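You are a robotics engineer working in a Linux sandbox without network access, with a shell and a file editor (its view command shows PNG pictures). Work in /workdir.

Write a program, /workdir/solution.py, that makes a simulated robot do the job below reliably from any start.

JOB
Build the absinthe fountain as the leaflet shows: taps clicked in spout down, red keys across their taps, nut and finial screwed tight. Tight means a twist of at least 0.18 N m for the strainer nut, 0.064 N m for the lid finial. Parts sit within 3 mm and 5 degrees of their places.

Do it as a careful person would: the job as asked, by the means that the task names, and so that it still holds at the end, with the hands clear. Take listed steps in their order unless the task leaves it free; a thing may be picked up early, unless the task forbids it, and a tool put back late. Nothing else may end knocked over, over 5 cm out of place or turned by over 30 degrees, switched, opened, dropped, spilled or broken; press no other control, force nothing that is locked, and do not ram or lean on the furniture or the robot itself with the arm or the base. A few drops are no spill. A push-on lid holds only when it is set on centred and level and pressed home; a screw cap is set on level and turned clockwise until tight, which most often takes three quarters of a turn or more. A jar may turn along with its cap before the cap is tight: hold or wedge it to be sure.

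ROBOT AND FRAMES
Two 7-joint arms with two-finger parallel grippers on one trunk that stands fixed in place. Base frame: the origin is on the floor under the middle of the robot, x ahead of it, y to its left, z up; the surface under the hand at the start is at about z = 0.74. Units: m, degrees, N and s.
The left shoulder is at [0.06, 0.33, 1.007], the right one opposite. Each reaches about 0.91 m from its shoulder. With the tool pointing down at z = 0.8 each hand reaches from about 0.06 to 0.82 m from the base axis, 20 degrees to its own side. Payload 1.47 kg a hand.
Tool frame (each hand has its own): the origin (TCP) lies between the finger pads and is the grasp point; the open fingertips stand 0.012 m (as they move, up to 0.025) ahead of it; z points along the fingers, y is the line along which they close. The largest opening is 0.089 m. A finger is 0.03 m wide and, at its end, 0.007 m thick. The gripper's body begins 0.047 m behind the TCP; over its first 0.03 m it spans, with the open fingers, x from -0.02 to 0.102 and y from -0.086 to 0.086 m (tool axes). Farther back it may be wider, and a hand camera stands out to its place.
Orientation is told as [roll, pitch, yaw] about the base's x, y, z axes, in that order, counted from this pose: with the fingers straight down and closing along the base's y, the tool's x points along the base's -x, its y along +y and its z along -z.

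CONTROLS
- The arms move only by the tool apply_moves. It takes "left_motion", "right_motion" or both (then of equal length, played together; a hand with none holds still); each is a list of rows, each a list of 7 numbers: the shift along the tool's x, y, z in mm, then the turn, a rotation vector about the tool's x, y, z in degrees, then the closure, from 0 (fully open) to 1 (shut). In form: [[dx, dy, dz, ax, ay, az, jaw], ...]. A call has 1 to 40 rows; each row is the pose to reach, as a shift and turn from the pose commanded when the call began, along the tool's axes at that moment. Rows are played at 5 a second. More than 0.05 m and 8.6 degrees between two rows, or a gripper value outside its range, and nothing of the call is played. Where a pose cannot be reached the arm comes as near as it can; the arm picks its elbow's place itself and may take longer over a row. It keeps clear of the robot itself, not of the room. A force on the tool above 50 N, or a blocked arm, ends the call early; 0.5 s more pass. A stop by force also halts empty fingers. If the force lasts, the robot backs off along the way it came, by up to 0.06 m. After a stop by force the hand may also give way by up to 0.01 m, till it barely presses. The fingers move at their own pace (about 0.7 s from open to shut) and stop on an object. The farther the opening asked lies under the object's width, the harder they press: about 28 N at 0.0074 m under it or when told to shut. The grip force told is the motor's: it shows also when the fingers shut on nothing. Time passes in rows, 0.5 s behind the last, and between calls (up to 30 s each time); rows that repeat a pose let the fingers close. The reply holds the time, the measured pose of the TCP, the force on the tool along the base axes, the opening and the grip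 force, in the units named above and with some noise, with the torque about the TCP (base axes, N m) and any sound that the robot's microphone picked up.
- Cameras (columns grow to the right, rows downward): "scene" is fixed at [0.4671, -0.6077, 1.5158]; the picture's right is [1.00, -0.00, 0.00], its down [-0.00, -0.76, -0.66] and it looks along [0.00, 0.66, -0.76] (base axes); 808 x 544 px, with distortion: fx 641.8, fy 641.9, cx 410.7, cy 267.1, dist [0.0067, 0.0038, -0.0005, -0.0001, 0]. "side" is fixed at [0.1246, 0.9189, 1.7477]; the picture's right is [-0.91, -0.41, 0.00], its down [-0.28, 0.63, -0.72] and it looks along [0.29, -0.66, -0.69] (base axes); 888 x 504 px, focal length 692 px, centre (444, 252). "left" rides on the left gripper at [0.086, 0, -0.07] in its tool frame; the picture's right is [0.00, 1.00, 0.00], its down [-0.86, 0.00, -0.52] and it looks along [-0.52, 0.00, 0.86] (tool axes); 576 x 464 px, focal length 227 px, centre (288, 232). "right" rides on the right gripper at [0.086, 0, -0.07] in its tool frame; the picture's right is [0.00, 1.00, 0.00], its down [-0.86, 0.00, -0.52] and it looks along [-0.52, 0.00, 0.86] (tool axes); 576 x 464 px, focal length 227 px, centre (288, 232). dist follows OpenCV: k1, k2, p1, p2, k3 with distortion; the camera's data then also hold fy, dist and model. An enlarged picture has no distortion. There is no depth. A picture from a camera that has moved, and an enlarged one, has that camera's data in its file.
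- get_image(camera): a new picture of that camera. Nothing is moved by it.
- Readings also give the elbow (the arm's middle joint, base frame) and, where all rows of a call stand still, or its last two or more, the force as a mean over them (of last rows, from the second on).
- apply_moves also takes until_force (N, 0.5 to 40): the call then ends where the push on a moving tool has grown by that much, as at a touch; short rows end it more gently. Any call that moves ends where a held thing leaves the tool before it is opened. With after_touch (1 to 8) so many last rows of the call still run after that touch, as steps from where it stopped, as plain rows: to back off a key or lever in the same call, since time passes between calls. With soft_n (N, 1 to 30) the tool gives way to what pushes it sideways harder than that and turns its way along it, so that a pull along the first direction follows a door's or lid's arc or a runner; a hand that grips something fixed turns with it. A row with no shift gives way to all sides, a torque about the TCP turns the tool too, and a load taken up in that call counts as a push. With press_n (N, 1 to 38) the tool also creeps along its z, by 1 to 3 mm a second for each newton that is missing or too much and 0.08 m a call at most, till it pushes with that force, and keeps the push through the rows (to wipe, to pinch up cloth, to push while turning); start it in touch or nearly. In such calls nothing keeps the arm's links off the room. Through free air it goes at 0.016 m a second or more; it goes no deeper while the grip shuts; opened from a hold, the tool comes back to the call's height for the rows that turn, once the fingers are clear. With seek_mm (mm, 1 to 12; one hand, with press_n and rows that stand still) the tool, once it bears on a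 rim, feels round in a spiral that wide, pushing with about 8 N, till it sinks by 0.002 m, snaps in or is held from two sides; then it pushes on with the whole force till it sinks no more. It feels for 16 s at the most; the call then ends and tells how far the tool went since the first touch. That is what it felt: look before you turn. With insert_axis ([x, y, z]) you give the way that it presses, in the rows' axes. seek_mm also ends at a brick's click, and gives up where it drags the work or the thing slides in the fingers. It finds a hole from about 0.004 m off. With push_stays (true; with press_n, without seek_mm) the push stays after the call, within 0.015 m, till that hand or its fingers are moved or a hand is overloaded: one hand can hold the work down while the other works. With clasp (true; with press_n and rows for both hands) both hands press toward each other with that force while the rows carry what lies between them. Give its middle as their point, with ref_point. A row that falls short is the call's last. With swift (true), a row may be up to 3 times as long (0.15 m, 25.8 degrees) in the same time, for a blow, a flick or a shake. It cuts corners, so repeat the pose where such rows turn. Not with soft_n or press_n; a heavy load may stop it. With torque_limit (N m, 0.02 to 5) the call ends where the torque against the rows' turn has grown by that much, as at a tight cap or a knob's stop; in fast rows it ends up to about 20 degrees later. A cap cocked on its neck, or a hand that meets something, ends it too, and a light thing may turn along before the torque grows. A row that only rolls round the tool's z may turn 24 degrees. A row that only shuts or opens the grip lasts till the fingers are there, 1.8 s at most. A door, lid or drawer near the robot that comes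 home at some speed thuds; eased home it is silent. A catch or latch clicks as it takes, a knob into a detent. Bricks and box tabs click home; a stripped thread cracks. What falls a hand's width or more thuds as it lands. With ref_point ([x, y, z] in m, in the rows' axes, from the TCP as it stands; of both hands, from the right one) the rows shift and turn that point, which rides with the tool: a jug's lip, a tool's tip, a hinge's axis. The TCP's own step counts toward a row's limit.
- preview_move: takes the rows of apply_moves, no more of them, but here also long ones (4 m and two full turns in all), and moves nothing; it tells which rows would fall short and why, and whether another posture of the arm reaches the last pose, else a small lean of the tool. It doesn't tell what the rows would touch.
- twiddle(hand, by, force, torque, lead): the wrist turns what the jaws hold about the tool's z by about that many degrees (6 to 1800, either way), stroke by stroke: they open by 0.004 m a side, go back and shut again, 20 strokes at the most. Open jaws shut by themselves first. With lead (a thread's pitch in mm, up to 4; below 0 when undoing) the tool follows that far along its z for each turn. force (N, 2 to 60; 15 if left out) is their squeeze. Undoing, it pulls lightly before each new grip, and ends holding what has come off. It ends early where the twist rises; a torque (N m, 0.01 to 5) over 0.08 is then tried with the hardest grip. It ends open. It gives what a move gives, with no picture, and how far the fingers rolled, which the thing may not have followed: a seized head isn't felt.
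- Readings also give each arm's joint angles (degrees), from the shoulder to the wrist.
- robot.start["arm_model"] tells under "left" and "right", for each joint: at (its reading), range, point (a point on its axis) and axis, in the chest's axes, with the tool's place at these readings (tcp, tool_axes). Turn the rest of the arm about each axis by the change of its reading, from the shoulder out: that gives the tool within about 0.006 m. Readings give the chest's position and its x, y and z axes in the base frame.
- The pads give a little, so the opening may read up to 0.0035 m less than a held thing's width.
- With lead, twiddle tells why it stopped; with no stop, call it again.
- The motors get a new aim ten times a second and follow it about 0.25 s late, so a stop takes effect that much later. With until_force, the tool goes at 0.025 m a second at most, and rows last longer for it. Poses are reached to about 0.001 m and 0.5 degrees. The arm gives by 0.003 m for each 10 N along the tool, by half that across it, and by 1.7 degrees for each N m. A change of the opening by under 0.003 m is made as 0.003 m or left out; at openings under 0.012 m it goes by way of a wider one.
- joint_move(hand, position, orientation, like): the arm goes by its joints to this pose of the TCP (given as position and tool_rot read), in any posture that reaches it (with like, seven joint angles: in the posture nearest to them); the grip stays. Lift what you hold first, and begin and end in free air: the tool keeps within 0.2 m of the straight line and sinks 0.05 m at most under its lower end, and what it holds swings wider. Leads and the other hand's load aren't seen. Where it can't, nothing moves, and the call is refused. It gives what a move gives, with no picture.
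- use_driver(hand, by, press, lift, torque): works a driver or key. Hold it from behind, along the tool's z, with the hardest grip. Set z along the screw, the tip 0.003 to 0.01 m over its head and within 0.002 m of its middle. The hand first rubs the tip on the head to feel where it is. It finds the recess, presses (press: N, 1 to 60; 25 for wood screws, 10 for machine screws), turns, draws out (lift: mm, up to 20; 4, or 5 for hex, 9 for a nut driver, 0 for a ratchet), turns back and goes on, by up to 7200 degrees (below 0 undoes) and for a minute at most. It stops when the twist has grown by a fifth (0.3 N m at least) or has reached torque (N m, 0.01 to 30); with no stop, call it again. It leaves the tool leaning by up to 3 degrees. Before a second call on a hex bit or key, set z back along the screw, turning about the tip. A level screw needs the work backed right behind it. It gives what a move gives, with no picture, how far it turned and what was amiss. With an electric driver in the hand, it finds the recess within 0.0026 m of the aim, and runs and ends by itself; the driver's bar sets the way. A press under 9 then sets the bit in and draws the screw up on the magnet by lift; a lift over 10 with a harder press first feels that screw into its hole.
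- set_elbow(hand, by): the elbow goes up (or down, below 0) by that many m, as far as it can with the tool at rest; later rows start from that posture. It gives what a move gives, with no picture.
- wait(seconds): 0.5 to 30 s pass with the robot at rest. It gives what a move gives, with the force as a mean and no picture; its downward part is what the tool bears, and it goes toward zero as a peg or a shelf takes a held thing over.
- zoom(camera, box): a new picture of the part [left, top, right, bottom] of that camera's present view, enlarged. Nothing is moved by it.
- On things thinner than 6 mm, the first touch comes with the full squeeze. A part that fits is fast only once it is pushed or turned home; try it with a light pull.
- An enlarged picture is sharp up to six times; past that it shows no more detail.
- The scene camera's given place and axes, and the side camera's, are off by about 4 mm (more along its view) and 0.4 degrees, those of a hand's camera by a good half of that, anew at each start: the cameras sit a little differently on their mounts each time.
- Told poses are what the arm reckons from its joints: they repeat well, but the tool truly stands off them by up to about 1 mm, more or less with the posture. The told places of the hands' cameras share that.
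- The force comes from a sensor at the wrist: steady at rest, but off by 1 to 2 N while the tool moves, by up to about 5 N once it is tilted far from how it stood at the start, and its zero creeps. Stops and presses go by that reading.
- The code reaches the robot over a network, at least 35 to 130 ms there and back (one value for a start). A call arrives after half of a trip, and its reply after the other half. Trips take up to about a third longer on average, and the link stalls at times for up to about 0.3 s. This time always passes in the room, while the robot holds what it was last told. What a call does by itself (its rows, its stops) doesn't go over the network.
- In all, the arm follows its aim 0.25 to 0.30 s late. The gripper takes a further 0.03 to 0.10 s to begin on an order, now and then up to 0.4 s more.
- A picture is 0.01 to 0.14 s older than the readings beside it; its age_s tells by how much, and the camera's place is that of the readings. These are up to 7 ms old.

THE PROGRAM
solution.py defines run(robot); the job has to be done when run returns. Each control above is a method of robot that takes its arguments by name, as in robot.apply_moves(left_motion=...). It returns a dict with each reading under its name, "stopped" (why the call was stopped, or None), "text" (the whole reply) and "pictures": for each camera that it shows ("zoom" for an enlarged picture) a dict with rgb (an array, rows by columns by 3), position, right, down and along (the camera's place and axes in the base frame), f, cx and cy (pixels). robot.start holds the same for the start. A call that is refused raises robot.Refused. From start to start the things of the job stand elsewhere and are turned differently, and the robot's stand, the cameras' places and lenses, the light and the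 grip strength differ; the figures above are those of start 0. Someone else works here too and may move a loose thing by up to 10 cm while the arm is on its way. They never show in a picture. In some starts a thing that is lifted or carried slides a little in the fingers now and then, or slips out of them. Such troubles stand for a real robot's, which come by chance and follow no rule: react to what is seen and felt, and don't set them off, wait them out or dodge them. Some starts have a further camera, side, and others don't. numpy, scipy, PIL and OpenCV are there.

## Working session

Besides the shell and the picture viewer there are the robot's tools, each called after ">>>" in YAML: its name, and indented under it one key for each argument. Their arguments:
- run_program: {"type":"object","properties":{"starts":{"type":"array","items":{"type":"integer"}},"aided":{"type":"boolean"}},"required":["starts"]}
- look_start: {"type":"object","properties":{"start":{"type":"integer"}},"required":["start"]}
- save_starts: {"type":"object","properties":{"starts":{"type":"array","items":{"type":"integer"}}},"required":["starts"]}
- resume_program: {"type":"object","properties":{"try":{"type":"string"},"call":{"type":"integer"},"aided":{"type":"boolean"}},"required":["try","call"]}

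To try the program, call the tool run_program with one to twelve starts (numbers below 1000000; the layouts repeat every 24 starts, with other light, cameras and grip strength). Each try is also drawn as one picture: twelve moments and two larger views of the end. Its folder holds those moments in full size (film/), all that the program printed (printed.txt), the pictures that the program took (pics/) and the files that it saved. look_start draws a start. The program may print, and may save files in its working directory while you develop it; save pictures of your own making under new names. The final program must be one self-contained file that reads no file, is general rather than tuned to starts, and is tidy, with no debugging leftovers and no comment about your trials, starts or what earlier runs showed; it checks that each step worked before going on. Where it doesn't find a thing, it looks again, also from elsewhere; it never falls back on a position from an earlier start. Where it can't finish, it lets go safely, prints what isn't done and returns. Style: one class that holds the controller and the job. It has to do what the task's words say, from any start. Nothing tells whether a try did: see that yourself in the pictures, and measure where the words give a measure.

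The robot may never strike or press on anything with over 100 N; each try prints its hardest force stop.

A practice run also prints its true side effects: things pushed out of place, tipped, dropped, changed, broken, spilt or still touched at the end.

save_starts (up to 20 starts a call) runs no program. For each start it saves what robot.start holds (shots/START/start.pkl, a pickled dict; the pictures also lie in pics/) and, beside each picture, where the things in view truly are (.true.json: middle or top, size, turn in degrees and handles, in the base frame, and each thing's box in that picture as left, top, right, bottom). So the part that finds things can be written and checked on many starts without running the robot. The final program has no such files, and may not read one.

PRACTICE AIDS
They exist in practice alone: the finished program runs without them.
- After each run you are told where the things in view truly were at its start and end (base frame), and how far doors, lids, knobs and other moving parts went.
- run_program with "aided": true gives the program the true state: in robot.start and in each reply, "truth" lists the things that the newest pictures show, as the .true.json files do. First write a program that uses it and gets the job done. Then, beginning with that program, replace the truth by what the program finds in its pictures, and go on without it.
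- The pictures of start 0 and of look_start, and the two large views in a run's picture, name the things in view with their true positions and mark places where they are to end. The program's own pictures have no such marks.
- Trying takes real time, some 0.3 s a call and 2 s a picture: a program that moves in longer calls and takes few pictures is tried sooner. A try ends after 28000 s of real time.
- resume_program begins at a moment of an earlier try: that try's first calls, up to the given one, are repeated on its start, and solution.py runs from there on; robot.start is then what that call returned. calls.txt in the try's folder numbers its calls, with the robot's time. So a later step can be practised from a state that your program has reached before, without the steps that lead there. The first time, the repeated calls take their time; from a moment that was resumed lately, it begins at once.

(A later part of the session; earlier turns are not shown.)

View /workdir/tmp/s1.png

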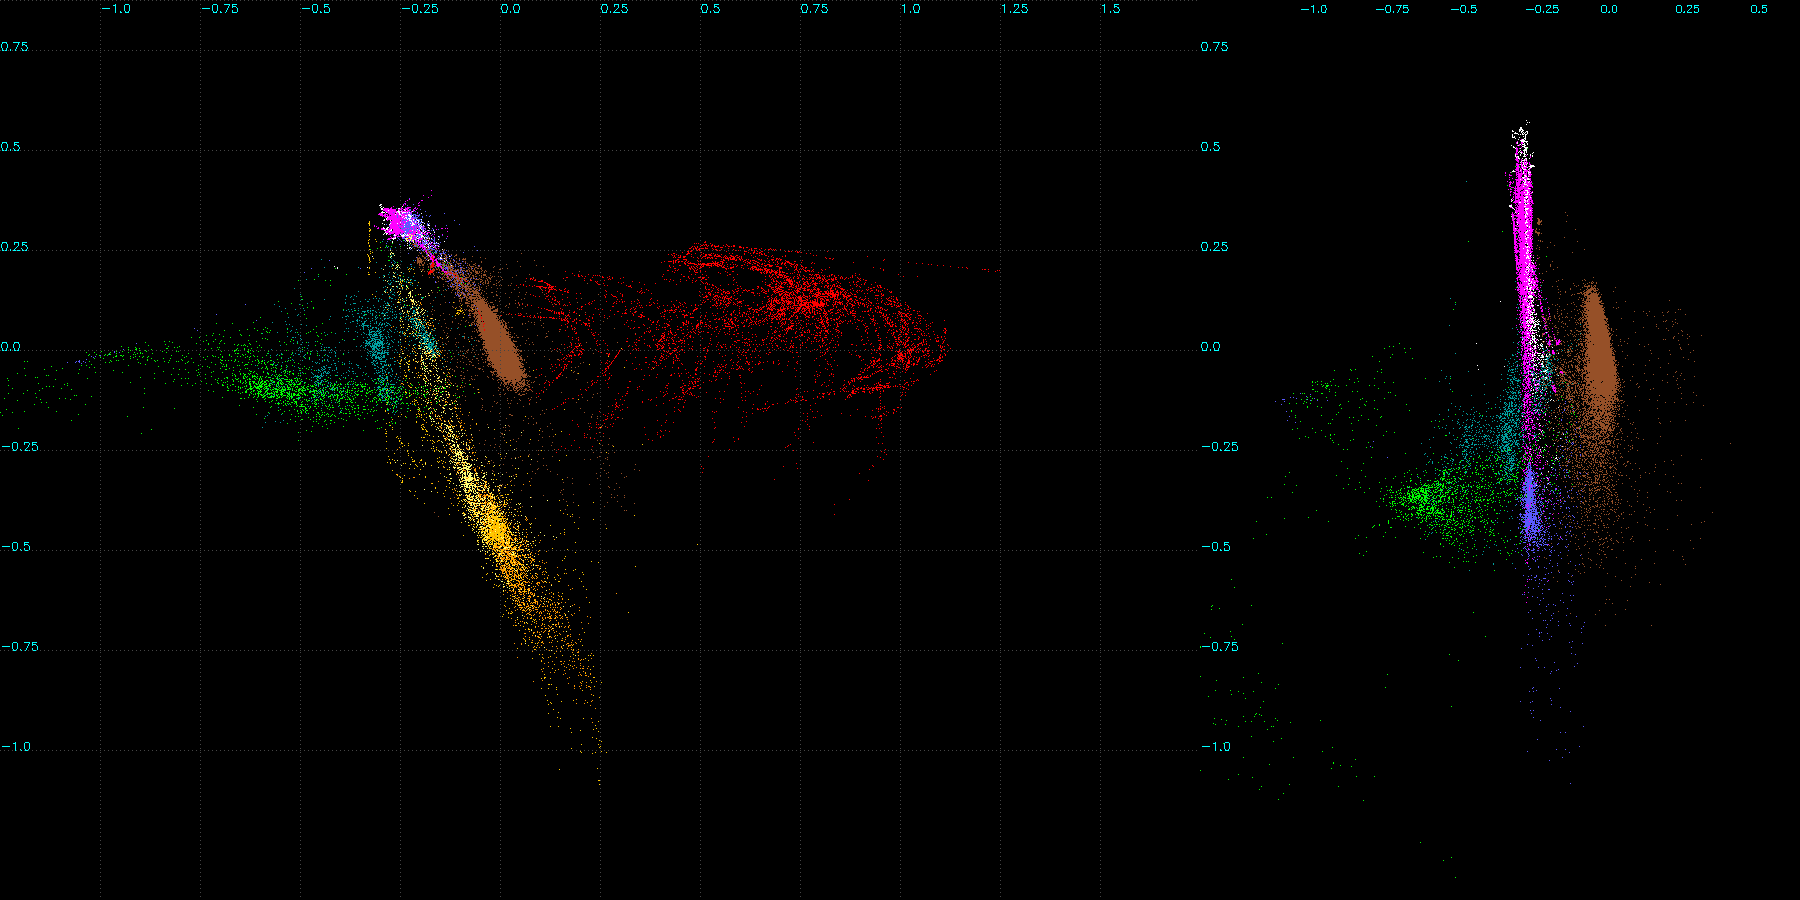

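```bash
cd /workdir && ls -la . src dev && cat src/a_geometry.py src/b_robot.py
```

```text
.:
total 44
drwxr-xr-x  9 agent agent 4096 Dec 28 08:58 .
drwxr-xr-x 22 root  root  4096 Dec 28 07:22 ..
drwxr-xr-x  2 agent agent 4096 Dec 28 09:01 dev
drwxr-xr-x  2 agent agent 4096 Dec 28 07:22 pics
drwxr-xr-x 44 agent agent 4096 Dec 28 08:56 runs
drwxr-xr-x 16 agent agent 4096 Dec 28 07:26 shots
-rw-r--r--  1 agent agent 7873 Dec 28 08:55 solution.py
drwxr-xr-x  2 agent agent 4096 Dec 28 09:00 src
drwxr-xr-x  3 agent agent 4096 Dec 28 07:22 start0
drwxr-xr-x  2 agent agent 4096 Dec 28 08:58 tmp

dev:
total 172
drwxr-xr-x 2 agent agent 4096 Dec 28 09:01 .
drwxr-xr-x 9 agent agent 4096 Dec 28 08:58 ..
-rw-r--r-- 1 agent agent  420 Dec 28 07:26 e1.py
-rw-r--r-- 1 agent agent  556 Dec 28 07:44 e10.py
-rw-r--r-- 1 agent agent  722 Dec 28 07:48 e11.py
-rw-r--r-- 1 agent agent  850 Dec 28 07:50 e12.py
-rw-r--r-- 1 agent agent 1093 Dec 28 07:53 e13.py
-rw-r--r-- 1 agent agent 1702 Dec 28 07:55 e14.py
-rw-r--r-- 1 agent agent  821 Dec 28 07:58 e15.py
-rw-r--r-- 1 agent agent 1129 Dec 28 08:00 e16.py
-rw-r--r-- 1 agent agent  654 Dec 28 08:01 e17.py
-rw-r--r-- 1 agent agent  789 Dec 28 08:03 e18.py
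-rw-r--r-- 1 agent agent  333 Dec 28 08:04 e19.py
-rw-r--r-- 1 agent agent 1578 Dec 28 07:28 e2.py
-rw-r--r-- 1 agent agent  561 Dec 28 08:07 e20.py
-rw-r--r-- 1 agent agent  573 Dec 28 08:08 e21.py
-rw-r--r-- 1 agent agent  817 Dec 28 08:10 e22.py
-rw-r--r-- 1 agent agent  772 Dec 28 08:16 e23.py
-rw-r--r-- 1 agent agent  929 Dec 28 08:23 e24.py
-rw-r--r-- 1 agent agent  433 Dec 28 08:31 e25.py
-rw-r--r-- 1 agent agent 1354 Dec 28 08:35 e26.py
-rw-r--r-- 1 agent agent  975 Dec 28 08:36 e27.py
-rw-r--r-- 1 agent agent 1010 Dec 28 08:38 e28.py
-rw-r--r-- 1 agent agent  828 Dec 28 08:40 e29.py
-rw-r--r-- 1 agent agent 1013 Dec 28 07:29 e3.py
-rw-r--r-- 1 agent agent  968 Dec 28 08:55 e30.py
-rw-r--r-- 1 agent agent  649 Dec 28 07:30 e4.py
-rw-r--r-- 1 agent agent 1494 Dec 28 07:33 e5.py
-rw-r--r-- 1 agent agent  297 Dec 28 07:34 e6.py
-rw-r--r-- 1 agent agent 1051 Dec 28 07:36 e7.py
-rw-r--r-- 1 agent agent  641 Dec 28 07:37 e8.py
-rw-r--r-- 1 agent agent  636 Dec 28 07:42 e9.py
-rw-r--r-- 1 agent agent  653 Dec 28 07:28 geo.py
-rw-r--r-- 1 agent agent 3110 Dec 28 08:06 kin.py
-rw-r--r-- 1 agent agent 3840 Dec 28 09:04 lib.py
-rwxr-xr-x 1 agent agent   93 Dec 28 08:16 mk.sh
-rw-r--r-- 1 agent agent 1460 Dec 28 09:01 shapefit.py
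-rw-r--r-- 1 agent agent  629 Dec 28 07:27 sheet.py
-rw-r--r-- 1 agent agent  885 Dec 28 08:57 show.py
-rw-r--r-- 1 agent agent 1776 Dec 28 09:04 t.py
-rw-r--r-- 1 agent agent 6335 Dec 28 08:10 xlib.py
-rw-r--r-- 1 agent agent 3795 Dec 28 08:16 y.py

src:
total 36
drwxr-xr-x 2 agent agent 4096 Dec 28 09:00 .
drwxr-xr-x 9 agent agent 4096 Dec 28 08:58 ..
-rw-r--r-- 1 agent agent 8921 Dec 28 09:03 a_geometry.py
-rw-r--r-- 1 agent agent 4079 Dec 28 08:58 b_robot.py
-rw-r--r-- 1 agent agent 2196 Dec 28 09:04 c_parts.py
-rw-r--r-- 1 agent agent 7363 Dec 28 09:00 d_vision.py
"""Builds the absinthe fountain with two arms, guided by the hand cameras and the wrist forces."""
from itertools import product
from types import SimpleNamespace as Record

import cv2
import numpy as np
from scipy import ndimage
from scipy.spatial.transform import Rotation

MM = 0.001
X, Y, Z = np.eye(3)


# ---------------------------------------------------------------- poses

def rot(axis, degrees):
    """Rotation matrices about the x (0), y (1) or z (2) axis."""
    a = np.radians(degrees)
    m = np.zeros(np.shape(a) + (3, 3))
    i, j = (axis + 1) % 3, (axis + 2) % 3
    m[..., axis, axis] = 1
    m[..., i, i] = m[..., j, j] = np.cos(a)
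    m[..., j, i] = np.sin(a)
    m[..., i, j] = -np.sin(a)
    return m


def pose(position=(0, 0, 0), rotation=np.eye(3)):
    position, rotation = np.asarray(position, float), np.asarray(rotation, float)
    m = np.zeros(np.broadcast_shapes(position.shape[:-1], rotation.shape[:-2]) + (4, 4))
    m[..., :3, :3], m[..., :3, 3], m[..., 3, 3] = rotation, position, 1
    return m


def shift(x=0.0, y=0.0, z=0.0):
    """A shift given in millimetres."""
    return pose(np.stack(np.broadcast_arrays(x, y, z), -1) * MM)


def turn(axis, degrees):
    return pose(rotation=rot(axis, degrees))


def apply(frame, points):
    return np.asarray(points) @ frame[:3, :3].T + frame[:3, 3]


def unit(vectors):
    return vectors / (np.linalg.norm(vectors, axis=-1, keepdims=True) + 1e-12)


def wrap(degrees):
    return (degrees + 180.0) % 360.0 - 180.0


def heading(vector):
    return np.degrees(np.arctan2(vector[..., 1], vector[..., 0]))


def angle(a, b):
    return np.degrees(np.arccos(np.clip((unit(a) * unit(b)).sum(-1), -1, 1)))


def difference(a, b):
    """Shift (m) and rotation vector (degrees) that lead from pose a to pose b, in a's axes."""
    d = np.linalg.inv(a) @ b
    return d[:3, 3], Rotation.from_matrix(d[:3, :3]).as_rotvec(degrees=True)


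def between(a, b, step, swing):
    """Poses along the straight way from a to b, at most step (m) and swing (degrees) apart."""
    d, r = difference(a, b)
    n = max(1, int(np.ceil(max(np.linalg.norm(d) / step, np.linalg.norm(r) / swing) - 1e-6)))
    t = np.arange(1, n + 1)[:, None] / n
    return a @ pose(d * t, Rotation.from_rotvec(r * t, degrees=True).as_matrix())


# ---------------------------------------------------------------- solids: boxes and cone frustums

# "joins" holds the slope of the surface that goes on smoothly at either end, or SHARP where there is an edge.
SOLID = np.dtype([("frame", float, (4, 4)), ("size", float, 3), ("round", bool), ("joins", float, 2), ("colour", "U6")])
SHARP = np.inf


def box(colour, x, y, z):
    """A box between the given limits (mm); a flat one is an outline drawn on a face."""
    limits = np.array([x, y, z], float) * MM
    return np.array([(pose(limits.mean(1)), np.ptp(limits, axis=1) / 2, False, SHARP, colour)], SOLID)


def lathe(colour, *profile):
    """A body of revolution from its (radius, height) profile in mm; gentle bends are not edges."""
    profile = np.array(profile, float) * MM
    steps = np.diff(profile, axis=0)
    slopes = steps[:, 0] / (steps[:, 1] + 1e-12)
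    sharp = angle(steps[1:], steps[:-1]) > 30
    joins = np.stack([np.r_[SHARP, np.where(sharp, SHARP, slopes[:-1])], np.r_[np.where(sharp, SHARP, slopes[1:]), SHARP]], 1)
    return np.array([(pose(Z * (a[1] + b[1]) / 2), (a[0], b[0], (b[1] - a[1]) / 2), True, joins[i], colour)
                     for i, (a, b) in enumerate(zip(profile, profile[1:])) if b[1] > a[1]], SOLID)


def rod(colour, radius, low, high):
    return lathe(colour, (radius, low), (radius, high))


def ring(radius, height):
    """A circle drawn on a face."""
    return np.array([(shift(z=height), (radius * MM, radius * MM, 0), True, (SHARP, 0), "")], SOLID)


def moved(frame, solids):
    solids = solids.copy()
    solids["frame"] = frame @ solids["frame"]
    return solids


def join(*solids):
    return np.concatenate(solids)


def local(solids, points):
    """The points in each solid's own frame: (solids, points, 3)."""
    return (points[None] - solids["frame"][:, None, :3, 3]) @ solids["frame"][:, :3, :3]


def distance(solids, points):
    """Distance of each point from each solid, below zero inside: (solids, points)."""
    x, y, z = np.moveaxis(local(solids, points), -1, 0)
    a, b, h = solids["size"].T[:, :, None]
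    slope = (b - a) / (2 * h + 1e-9)
    radial = (np.hypot(x, y) - (a + b) / 2 - slope * np.clip(z, -h, h)) / np.hypot(1, slope * (np.abs(z) < h))
    u, v = np.abs(x) - a, np.abs(y) - b
    flat = np.where((u > 0) & (v > 0), np.hypot(u, v), np.maximum(u, v))
    u, v = np.where(solids["round"][:, None], radial, flat), np.abs(z) - h
    return np.where((u > 0) & (v > 0), np.hypot(u, v), np.maximum(u, v))


def hidden(solids, eye, points, grow):
    """Which points the solids, grown by that much, hide from the eye."""
    solids = solids[(solids["size"] + grow > 0).all(1) & (solids["size"] > 0).all(1)]
    start = local(solids, points)
    ray = local(solids, eye[None]) - start + 1e-12
    size = solids["size"][:, None] + grow
    limit = np.where(solids["round"][:, None, None] & [True, True, False], 1.0, size)
    low, high = (-limit - start) / ray, (limit - start) / ray
    enter = np.maximum(np.minimum(low, high).max(-1), 0)
    leave = np.minimum(np.maximum(low, high).min(-1), 1)
    slope = (size[..., 1] - size[..., 0]) / (2 * size[..., 2])
    radius, widening = size[..., :2].mean(-1) + slope * start[..., 2], slope * ray[..., 2]
    a = (ray[..., :2] ** 2).sum(-1) - widening ** 2
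    b = (ray[..., :2] * start[..., :2]).sum(-1) - radius * widening
    c = (start[..., :2] ** 2).sum(-1) - radius ** 2
    t = np.stack([enter, leave, np.clip(-b / (np.abs(a) + 1e-12), enter, leave)])
    within = (a * t * t + 2 * b * t + c).min(0) < 0
    return ((enter < leave) & (within | ~solids["round"][:, None])).any(0)


def spaced(length, spacing, least=1):
    """Fractions that divide a length evenly."""
    n = max(least, int(np.ceil(length / spacing)))
    return (np.arange(n) + 0.5) / n


def circle(radius, height, spacing):
    a = 2 * np.pi * spaced(2 * np.pi * radius, spacing, 8)
    return np.stack([radius * np.cos(a), radius * np.sin(a), np.full(len(a), height)], 1)


def surface(solids, spacing=5 * MM):
    """Points on the solids; glass is open at its ends."""
    points = []
    for frame, size, is_round, _, colour in solids[(solids["size"] > 0).all(1)]:
        a, b, h = size
        if is_round:
            levels = np.linspace(0, 1, int(np.hypot(2 * h, b - a) / spacing) + 2)
            rings = [(a + (b - a) * t, h * (2 * t - 1)) for t in levels]
            rings += [(r, h) for r in np.arange(spacing / 2, b - spacing / 2, spacing) if colour != "glass"]
            own = np.vstack([circle(r, z, spacing) for r, z in rings])
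        else:
            axes = [np.linspace(-s, s, int(2 * s / spacing) + 2) for s in size]
            own = np.stack(np.meshgrid(*axes), -1).reshape(-1, 3)
            own = own[(np.abs(own) > size - 1e-9).any(1)]
        points.append(apply(frame, own))
    return np.vstack(points)


def edges(solids, eye, spacing):
    """Points and tangents along the creases and outlines that the solids show to the eye."""
    points, tangents = [np.zeros((0, 3))], [np.zeros((0, 3))]
    for (frame, size, is_round, joins, _), seen in zip(solids, local(solids, eye[None])[:, 0]):
        a, b, h = size
        lines, curves = [], []
        if is_round:
            slope = (b - a) / (2 * h + 1e-12)
            for radius, z, beyond in zip((a, b), (-h, h), joins):
                p = circle(radius, z, spacing)
                outward, upward = p[:, :2] @ seen[:2] / radius - radius, seen[2] - z
                if beyond != SHARP:
                    p = p[((outward > slope * upward) != (outward > beyond * upward)) & (z > 0)]
                curves.append((p, unit(np.cross(Z, p))))
            graze = (a + slope * (seen[2] + h)) / (np.hypot(*seen[:2]) + 1e-9) if h else 1
            for side in (-1, 1) if abs(graze) < 1 else ():
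                out = rot(2, heading(seen) + side * np.degrees(np.arccos(graze)))[:, 0]
                lines.append((out * a - Z * h, out * b + Z * h))
        else:
            corners = np.unique(np.array(list(product((-1, 1), repeat=3))) * size, axis=0)
            lines = [(p, q) for i, p in enumerate(corners) for q in corners[:i] if (p != q).sum() == 1]
        for p, q in lines:
            t = spaced(np.linalg.norm(q - p), spacing)[:, None]
            curves.append((p + (q - p) * t, np.tile(unit(q - p), (len(t), 1))))
        points += [apply(frame, p) for p, _ in curves]
        tangents += [t @ frame[:3, :3].T for _, t in curves]
    points, tangents = np.vstack(points), np.vstack(tangents)
    shown = ~hidden(solids[solids["colour"] != "glass"], eye, points, -0.1 * MM)
    return points[shown], tangents[shown]


# ---------------------------------------------------------------- the robot's body

HANDS = ("left", "right")
OTHER = {"left": "right", "right": "left"}
SIDE = {"left": 1.0, "right": -1.0}
UPPER_ARM = np.array([0.0525, 0.0, 0.293])
FOREARM = np.array([-0.0775, 0.0, 0.3425])
WRIST = np.array([-0.076, 0.0, 0.2468])
JOINT_LOW = np.array([-175.0, -116, -175, -3, -175, -95, -175])
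JOINT_HIGH = np.array([175.0, 118, 175, 181, 175, 178, 175])
DOWN = np.diag([-1.0, 1.0, -1.0])
FULL_OPENING = 88.7
CAMERA = pose((0.086, 0, -0.07), rot(1, -31.1) @ rot(2, 90))


def mirror(hand):
    return np.array([-SIDE[hand], 1] * 3 + [-SIDE[hand]])


def forward(hand, shoulder, joints):
    """Tool pose, elbow and wrist of an arm."""
    q = np.asarray(joints, float) * mirror(hand)
    r = rot(2, q[..., 0]) @ rot(1, q[..., 1]) @ rot(2, q[..., 2])
    elbow = shoulder + r @ UPPER_ARM
    r = r @ rot(1, q[..., 3])
    wrist = elbow + r @ FOREARM
    r = r @ rot(2, q[..., 4]) @ rot(1, q[..., 5])
    return pose(wrist + r @ WRIST, r @ rot(2, q[..., 6] + 180)), elbow, wrist


def inverse(hand, shoulder, tools, step=5.0):
    """Postures that reach the tool poses, sampled over the last joint: (index of the pose, joints, elbow)."""
    q7 = np.arange(-170.0, 170.1, step)
    d = np.einsum("nji,nj->ni", tools[:, :3, :3], tools[:, :3, 3] - shoulder)
    d6 = np.einsum("kij,nj->nki", rot(2, q7 + 180), d) - WRIST
    a, b = np.linalg.norm(UPPER_ARM), np.linalg.norm(FOREARM)
    bend = ((d6 ** 2).sum(-1) - a * a - b * b) / (2 * a * b)
    n, k = np.nonzero(np.abs(bend) < 1)
    d6 = d6[n, k]
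    q4 = np.degrees(np.arccos(bend[n, k]) + np.arctan2(*UPPER_ARM[::2]) - np.arctan2(*FOREARM[::2]))
    d4 = rot(1, -q4) @ UPPER_ARM + FOREARM
    ratio = d4[:, 2] / np.hypot(d6[:, 0], d6[:, 2])
    keep = np.tile(np.nonzero(np.abs(ratio) < 1)[0], 2)
    sign = np.repeat([1.0, -1.0], len(keep) // 2)
    n, q7, q4, d4, d6 = n[keep], q7[k[keep]], q4[keep], d4[keep], d6[keep]
    q6 = wrap(np.degrees(sign * np.arccos(ratio[keep]) - np.arctan2(d6[:, 0], d6[:, 2])))
    q5 = wrap(180 - heading(np.einsum("nij,nj->ni", rot(1, q6), d6)))
    r = tools[n, :3, :3] @ rot(2, -q7 - 180) @ rot(1, -q6) @ rot(2, -q5) @ rot(1, -q4)
    q1 = heading(r[:, :, 2])
    q2 = np.degrees(np.arccos(np.clip(r[:, 2, 2], -1, 1)))
    q3 = np.degrees(np.arctan2(r[:, 2, 1], -r[:, 2, 0]))
    back = np.abs(q3) > 90
    q = np.stack([wrap(q1 + 180 * back), np.where(back, -q2, q2), wrap(q3 + 180 * back), q4, q5, q6, q7], 1)
    return n, q * mirror(hand), shoulder + r @ UPPER_ARM


def fingertip(opening):
    """How far the fingertips stand ahead of the TCP (mm)."""
    return np.sqrt(54.7 ** 2 - (opening / 2 - 9) ** 2) - 29.6


def link(a, b, width, depth):
    """A bar of the finger linkage from (y, z) to (y, z)."""
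    span = np.subtract(b, a)
    frame = shift(0, *a) @ turn(0, heading(span))
    return moved(frame, box("black", (-depth, depth), (-width, np.linalg.norm(span) + width), (-width, width)))


def pads(opening):
    y, tip = opening / 2, fingertip(opening)
    pad = join(box("black", (-15, 15), (y, y + 2), (tip - 37, tip - 1)),
               box("black", (-16, 16), (y + 2, y + 7), (tip - 38, tip)))
    return join(pad, moved(turn(2, 180), pad))


def gripper(opening):
    """The hand's solids in the tool frame."""
    y, tip = opening / 2, fingertip(opening)
    pivot = (y + 11, tip - 46)
    finger = join(box("black", (-9, 9), (y + 7, y + 15), (tip - 46, tip - 9)),
                  link(pivot, (20, -75.6), 6.5, 15), link(pivot, (y + 40, tip - 70), 7, 8),
                  link((y + 40, tip - 70), (35, -90), 7, 7))
    return join(pads(opening), finger, moved(turn(2, 180), finger),
                box("white", (-27, 27), (-53, 53), (-80, -47)), box("white", (-39, 39), (-53, 53), (-155, -80)),
                rod("white", 45, -260, -155), box("black", (-56, -29), (-20, 20), (-116, -79)),
                moved(CAMERA, join(box("black", (-14, 14), (-14, 14), (-27, -2)))),
                moved(shift(37, 0, -120) @ turn(1, 57), box("black", (-5, 5), (-8, 8), (0, 60))))
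```

```bash
cd /workdir && cat src/c_parts.py src/d_vision.py dev/lib.py dev/show.py
```

```text
# ---------------------------------------------------------------- the things on the table (mm, upright, origin at the bottom)

def elbow_pipe():
    """The tap's spout: out of the valve, round a bend and down."""
    knots = np.array([(-9, 0), (-18, 0), (-22.2, -0.8), (-25.7, -3.2), (-28, -6.7), (-28.9, -10.8), (-30.1, -18.9)], float)
    pieces = join(*[moved(shift(a[0], 0, a[1]) @ turn(1, heading((b - a)[::-1])), rod("steel", 3, 0, np.linalg.norm(b - a)))
                    for a, b in zip(knots, knots[1:])])
    pieces["joins"] = 0
    pieces["joins"][-1, 1] = SHARP
    return pieces


SHAPES = {
    "foot": join(lathe("steel", (66.5, 0), (67, 6), (39.5, 21), (19, 34), (19, 40)), rod("steel", 9, 40, 139),
                 box("steel", (-6, 6), (-6, 6), (139, 158)), rod("steel", 3.7, 158, 194.5)),
    "sleeve": join(rod("green", 15.8, 0, 100), ring(9.5, 100), ring(9.5, 0)),
    "hub": join(box("brass", (-27, 27), (-27, 27), (0, 26)), rod("brass", 22, 26, 30), ring(5, 30),
                *[moved(turn(2, a), box("", (27, 27), (-5.5, 5.5), (8.5, 17.5))) for a in (0, 90, 180, 270)]),
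    "tap": join(rod("steel", 9.5, -9, 11), ring(5.7, 11), rod("steel", 4.3, -18.7, -9), elbow_pipe(),
                moved(turn(1, 90), join(rod("steel", 4.5, 8, 39), rod("steel", 9, 39, 43))),
                box("steel", (43, 56), (-4.7, 4.7), (-4, 4))),
    "key": join(lathe("brass", (2.8, 0), (3.9, 2.5), (3.9, 15)), rod("brass", 7.4, 15, 18),
                box("red", (-11.3, 11.3), (-2.8, 2.8), (18, 31.6))),
    "seal": join(rod("black", 21, 0, 8), ring(4.7, 8), ring(4.7, 0)),
    "bowl": join(lathe("glass", (27.3, 0), (40.2, 9), (48, 17.2), (51.3, 25), (52, 31), (52, 85)), ring(49, 85)),
    "nut": join(rod("brass", 11, 0, 52), rod("brass", 12.8, 52, 68), ring(4.9, 0)),
    "lid": join(lathe("steel", (48, 0), (48, 6), (54, 6), (54, 9), (40, 18), (24, 23.2), (11, 26), (11, 39)),
                rod("steel", 2.7, 39, 50.5)),
    "finial": join(lathe("brass", (11.5, 0), (11.5, 18), (9.7, 23), (6.5, 28), (3.8, 31), (0.7, 33)), ring(4.3, 0)),
    "tap holder": box("black", (-30, 30), (-105, 105), (0, 16)),
    "key holder": box("black", (-20, 20), (-105, 105), (0, 16)),
}


# ---------------------------------------------------------------- fitting solids to pictures

def make_view(picture, camera, blockers):
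    """A picture as log-chroma and log-brightness, with its camera's pose and what stands in the way."""
    r, g, b = np.moveaxis(np.log(cv2.GaussianBlur(picture["rgb"].astype(np.float32), (0, 0), 0.8) + 10), -1, 0)
    return Record(colours=np.dstack([r - g, b - g, (r + g + b) / 5]), camera=camera, eye=camera[:3, 3], f=picture["f"],
                  centre=np.array([picture["cx"], picture["cy"]]) - 0.5, blockers=blockers)


def project(view, points):
    p = (points - view.eye) @ view.camera[:3, :3]
    return (p[..., :2] / np.maximum(p[..., 2:], 1e-3) * view.f + view.centre).astype(np.float32)


def sample(image, pixels):
    """The image's values at these pixels, zero outside of it."""
    values = ndimage.map_coordinates
    if image.ndim == 2:
        return values(image, [pixels[..., 1], pixels[..., 0]], order=1, output=np.float32)
    return np.stack([sample(image[..., i], pixels) for i in range(image.shape[2])], -1)


def in_picture(view, points, border=3):
    pixels = project(view, points)
    return ((pixels > border) & (pixels < np.array(view.colours.shape[1::-1]) - 1 - border)).all(-1)


def trace(view, solids, blockers, reach):
    """The strongest picture edges within reach of each visible point on the solids' edges."""
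    pixel = np.linalg.norm(solids["frame"][:, :3, 3].mean(0) - view.eye) / view.f
    points, tangents = edges(solids, view.eye, max(8 * pixel, MM) if pixel < 0.4 * MM else 3 * pixel)
    normals = np.cross(unit(points - view.eye), tangents)
    keep = in_picture(view, points) & (np.linalg.norm(normals, axis=1) > 0.25)
    keep[keep] = ~hidden(blockers, view.eye, points[keep], 0.3 * MM)
    points, tangents, normals = points[keep], tangents[keep], unit(normals[keep])
    n = int(reach / pixel) + 6
    across = points[:, None] + normals[:, None] * (np.arange(-n, n + 1) * pixel)[:, None]
    colours = sum(sample(view.colours, project(view, across + tangents[:, None] * k * pixel)) for k in (-2, 0, 2)) / 3
    change = np.linalg.norm(colours[:, 2:] - colours[:, :-2], axis=-1)
    left, middle, right = change[:, :-2], change[:, 1:-1], change[:, 2:]
    height = (change - ndimage.grey_opening(change, (1, 9)))[:, 1:-1]
    height *= (middle >= left) & (middle > right) & in_picture(view, across[:, 2:-2], 5)
    place = np.arange(2 - n, n - 1) + (right - left) / (2 * np.maximum(2 * middle - left - right, 1e-6))
    best = np.argsort(-height, axis=1)[:, :5]
    height = np.take_along_axis(height, best, 1)
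    return Record(points=points, normals=normals, pixel=pixel, offsets=np.take_along_axis(place, best, 1) * pixel,
                  strengths=height ** 2 / (height ** 2 + 0.04 ** 2))


def agreement(found, shifts, blur):
    """How well each picture edge agrees with model edges that are shifted along their normals."""
    return found.strengths * np.exp(-0.5 * ((shifts[..., None] - found.offsets) / np.hypot(blur, found.pixel)) ** 2)


def leverage(found, body):
    """How far each edge point moves along its normal for each of the body's free motions."""
    arm = found.points - apply(body.pose, body.pivot)
    return np.hstack([found.normals, np.cross(arm, found.normals)]) @ body.freedom


def nudge(body, amounts):
    motion, pivot = body.freedom @ amounts, apply(body.pose, body.pivot)
    body.pose = pose(pivot + motion[:3], Rotation.from_rotvec(motion[3:]).as_matrix()) @ pose(-pivot) @ body.pose
    body.moved = body.moved + amounts


def make_body(solids, at, shifts, turns, axes=np.eye(3), pivot=None):
    """Solids to be fitted; shifts (mm) and turns (degrees) tell how unsure the pose is along and about the axes."""
    freedom = np.kron(np.eye(2), axes) * np.r_[np.ones(3) * shifts * MM, np.radians(np.ones(3) * turns)]
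    pivot = solids["frame"][:, :3, 3].mean(0) if pivot is None else pivot
    return Record(solids=solids, pose=at, freedom=freedom, pivot=pivot, moved=np.zeros(6), quality=0.0, seen=0)


def fit(views, bodies, slack=0.8 * MM):
    """Moves the bodies onto the edges in the views. Each view but the first may itself be off by the slack."""
    def look(body, reach):
        others = [moved(b.pose, b.solids[b.solids["colour"] != "glass"]) for b in bodies if b is not body]
        return [trace(view, moved(pose(drift) @ body.pose, body.solids),
                      join(view.blockers, *[moved(pose(drift), other) for other in others]), reach)
                for view, drift in zip(views, drifts)]

    drifts = np.zeros((len(views), 3))
    random = np.random.default_rng(0)
    for body in bodies:
        radius = np.linalg.norm(surface(body.solids, 10 * MM) - body.pivot, axis=1).max()
        reach = 2.5 * np.hypot(np.abs(body.freedom[:3]).max(), 0.7 * radius * np.abs(body.freedom[3:]).max())
        traces = look(body, min(reach, 20 * MM))
        levers = [leverage(found, body) for found in traces]
        count = sum(map(len, levers))
        guesses = random.normal(size=(1200, 6)) * 1.2
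        for blur in np.geomspace(max(reach / 8, slack), max(slack / 2, 0.3 * MM), 5):
            scores = -0.004 * count * (guesses ** 2).sum(1)
            for found, lever in zip(traces, levers):
                every = len(lever) // 150 + 1
                few = Record(offsets=found.offsets[::every], strengths=found.strengths[::every], pixel=found.pixel)
                scores += every * agreement(few, guesses @ lever[::every].T, blur).max(-1).sum(-1)
            elite = guesses[np.argsort(-scores)[:20]]
            jitter = np.minimum(0.4, 0.6 * blur / np.sqrt(sum((l ** 2).sum(0) for l in levers) / (count + 1) + 1e-12))
            guesses = np.vstack([elite, np.repeat(elite, 20, 0) + random.normal(size=(400, 6)) * jitter])
        nudge(body, elite[0])

    size = 6 * len(bodies)
    for blurs in ((1.0, 0.7, 0.5), (0.5, 0.3, 0.2), (0.2, 0.2)):
        rows = []
        for i, body in enumerate(bodies):
            for j, found in enumerate(look(body, 2.5 * blurs[0] * MM)):
                lever = np.zeros((len(found.points), size + drifts.size))
                lever[:, 6 * i:6 * i + 6] = leverage(found, body)
                lever[:, size + 3 * j:size + 3 * j + 3] = found.normals * slack * (j > 0)
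                rows.append((body, found, lever))
        before = np.r_[np.concatenate([body.moved for body in bodies]), drifts.ravel() / (slack + 1e-12)]
        step = np.zeros(len(before))
        for blur in blurs:
            normal, pull = np.eye(len(step)), -before
            for _, found, lever in rows:
                match = agreement(found, lever @ step, blur * MM)
                target = np.take_along_axis(found.offsets, match.argmax(1)[:, None], 1)[:, 0]
                weighted = lever.T * match.max(1) / (0.4 * MM + 2 * found.pixel) ** 2
                normal, pull = normal + weighted @ lever, pull + weighted @ target
            step = np.linalg.solve(normal, pull)
        for i, body in enumerate(bodies):
            nudge(body, step[6 * i:6 * i + 6])
        drifts += step[size:].reshape(-1, 3) * slack
    for body in bodies:
        match = np.concatenate([agreement(found, lever @ step, 0.3 * MM).max(1) for b, found, lever in rows if b is body])
        body.quality, body.seen = match.sum() / (len(match) + 5), len(match)
    return drifts
import glob,pickle,json,sys
sys.path.insert(0,'/workdir/dev')
from show import sheet
for f in sorted(glob.glob('/workdir/src/[a-d]_*.py')): exec(compile(open(f).read(),f,'exec'))
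def loadp(f): return pickle.load(open(f,'rb'))
def toolof(P,h):
    L=P['read']; return pose(L[h+'_position'],Rotation.from_euler('xyz',L[h+'_tool_rot'],degrees=True).as_matrix()@DOWN)
def camof(P): return pose(P['position'],np.stack([P['right'],P['down'],P['along']],1))
def proj(P,pts,C=None):
    C=camof(P) if C is None else C
    p=(pts-C[:3,3])@C[:3,:3]; return p[...,:2]/p[...,2:]*P['f']+[P['cx'],P['cy']]
def draw(P,solids,C=None,sc=1,gain=1,col=(0,255,0),im=None,sp=1*MM):
    C=camof(P) if C is None else C
    if im is None: im=cv2.resize((255*(P['rgb']/255.)**(1/gain)).astype(np.uint8),None,fx=sc,fy=sc,interpolation=cv2.INTER_CUBIC)
    p,t=edges(solids,C[:3,3],sp); p=p[(p-C[:3,3])@C[:3,2]>0.01]
    for u,v in proj(P,p,C)*sc:
        if 0<=u<im.shape[1] and 0<=v<im.shape[0]: im[int(v),int(u)]=col
    return im
NONE=np.zeros(0,SOLID)
def drawv(v,P,solids,sc=1,gain=1.3,col=(0,255,0),im=None,sp=1*MM,block=None):
    if im is None: im=cv2.resize((255*(P['rgb']/255.)**(1/gain)).astype(np.uint8),None,fx=sc,fy=sc,interpolation=cv2.INTER_CUBIC)
    p,t=edges(solids,v.eye,sp); p=p[(p-v.eye)@v.camera[:3,2]>0.01]
    p=p[~hidden(v.blockers if block is None else block,v.eye,p,0.3*MM)]
    for u,w in (project(v,p)+0.5)*sc:
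        if 0<=u<im.shape[1] and 0<=w<im.shape[0]: im[int(w),int(u)]=col
    return im
CAL0={'left':np.array([-0.61,-1.97,-2.69]),'right':np.array([3.69,-0.21,-4.07])}
def oldview(P,h,w=None,cal=CAL0):
    C=camof(P); T=C@np.linalg.inv(CAMERA); C=T@shift(*-cal[h])@CAMERA
    return make_view(P,C,NONE if w is None else moved(T,gripper(w)[:12]))
def rect(v,P,T,u,w,ppm,grid=5,gain=1.5,solids=None):
    """picture resampled on the plane x-z of frame T; u,w limits in mm"""
    U,W=np.meshgrid(np.arange(u[0],u[1],1/ppm),np.arange(w[1],w[0],-1/ppm))
    px=project(v,apply(T,np.stack([U,0*U,W],-1)*MM))
    src=(255*(P['rgb']/255.)**(1/gain)).astype(np.uint8)
    im=cv2.remap(src,px[...,0],px[...,1],cv2.INTER_CUBIC)
    if solids is not None:
        p,t=edges(solids,v.eye,0.4*MM); p=p[~hidden(v.blockers,v.eye,p,0.3*MM)]; Ti=np.linalg.inv(T); e=apply(Ti,v.eye); q=apply(Ti,p); q=e+(q-e)*(e[1]/(e[1]-q[:,1]))[:,None]
        for a,b in zip((q[:,0]/MM-u[0])*ppm,(w[1]-q[:,2]/MM)*ppm):
            if 0<=a<im.shape[1]-1 and 0<=b<im.shape[0]-1: im[int(b+.5),int(a+.5)]=(0,255,0)
    for a in range(-200,400,grid):
        for b in range(-200,400,grid):
            x,y=int((a-u[0])*ppm),int((w[1]-b)*ppm)
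            if 0<x<im.shape[1]-1 and 0<y<im.shape[0]-1: im[y-1:y+1,x-1:x+1]=(0,255,255) if a%10==0 and b%10==0 else (0,100,255)
        if a%10==0:
            cv2.putText(im,str(a),(int((a-u[0])*ppm)-6,10),0,0.35,(255,255,0),1); cv2.putText(im,str(a),(0,int((w[1]-a)*ppm)+3),0,0.35,(255,255,0),1)
    return im
def facing(v,T): return pose(T[:3,3],rot(2,heading(T[:3,3]-v.eye)-90))
NAMES={'stem sleeve':'sleeve','tap hub':'hub','tap key':'key','bowl seal':'seal','fountain bowl':'bowl','fountain lid':'lid','drip tap':'tap','strainer nut':'nut','lid finial':'finial','tap holder':'tap holder','key holder':'key holder'}
def truth(s): return [t for t in json.load(open(f'/workdir/shots/{s}/pics/000_scene.true.json'))['things'] if t['name'] in NAMES]
def survey(s,run=37):
    out=[]
    for h in HANDS:
        Ps=[loadp(f'/workdir/runs/{run:03d}_start{s}/x_f{h[0]}{i}.pkl') for i in (0,1)]
        b=make_body(pads(88.7),np.eye(4),2.5,0); fit([make_view(P,CAMERA,NONE) for P in Ps],[b],0)
        for i in range(3):
            P=loadp(f'/workdir/runs/{run:03d}_start{s}/x_s{h[0]}{i}.pkl'); T=toolof(P,h)
            out.append((make_view(P,T@np.linalg.inv(b.pose)@CAMERA,moved(T,gripper(88.7)[:12])),P))
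    return out
import sys,pickle,cv2,numpy as np
def sheet(ims,out,cols,sc,names=None):
    W,H=int(ims[0].shape[1]*sc),int(ims[0].shape[0]*sc); o=[]
    for n,i in enumerate(ims):
        if i.ndim==2: i=np.dstack([i]*3)
        k=min(W/i.shape[1],H/i.shape[0]); i=cv2.resize(np.ascontiguousarray(i),(int(i.shape[1]*k),int(i.shape[0]*k)),interpolation=cv2.INTER_AREA)
        c=np.zeros((H,W,3),np.uint8); c[:i.shape[0],:i.shape[1]]=i
        if names: cv2.putText(c,str(names[n]),(3,12),0,0.42,(255,255,0),1)
        o.append(c)
    while len(o)%cols: o.append(np.zeros((H,W,3),np.uint8))
    cv2.imwrite(out,np.vstack([np.hstack(o[i:i+cols]) for i in range(0,len(o),cols)])[...,::-1])
if __name__=='__main__':
    fs=sys.argv[4:]
    sheet([pickle.load(open(f,'rb'))['rgb'] for f in fs],sys.argv[1],int(sys.argv[2]),float(sys.argv[3]),[f.split('/')[-2][4:]+' '+f.split('/')[-1][:-4] for f in fs])
```

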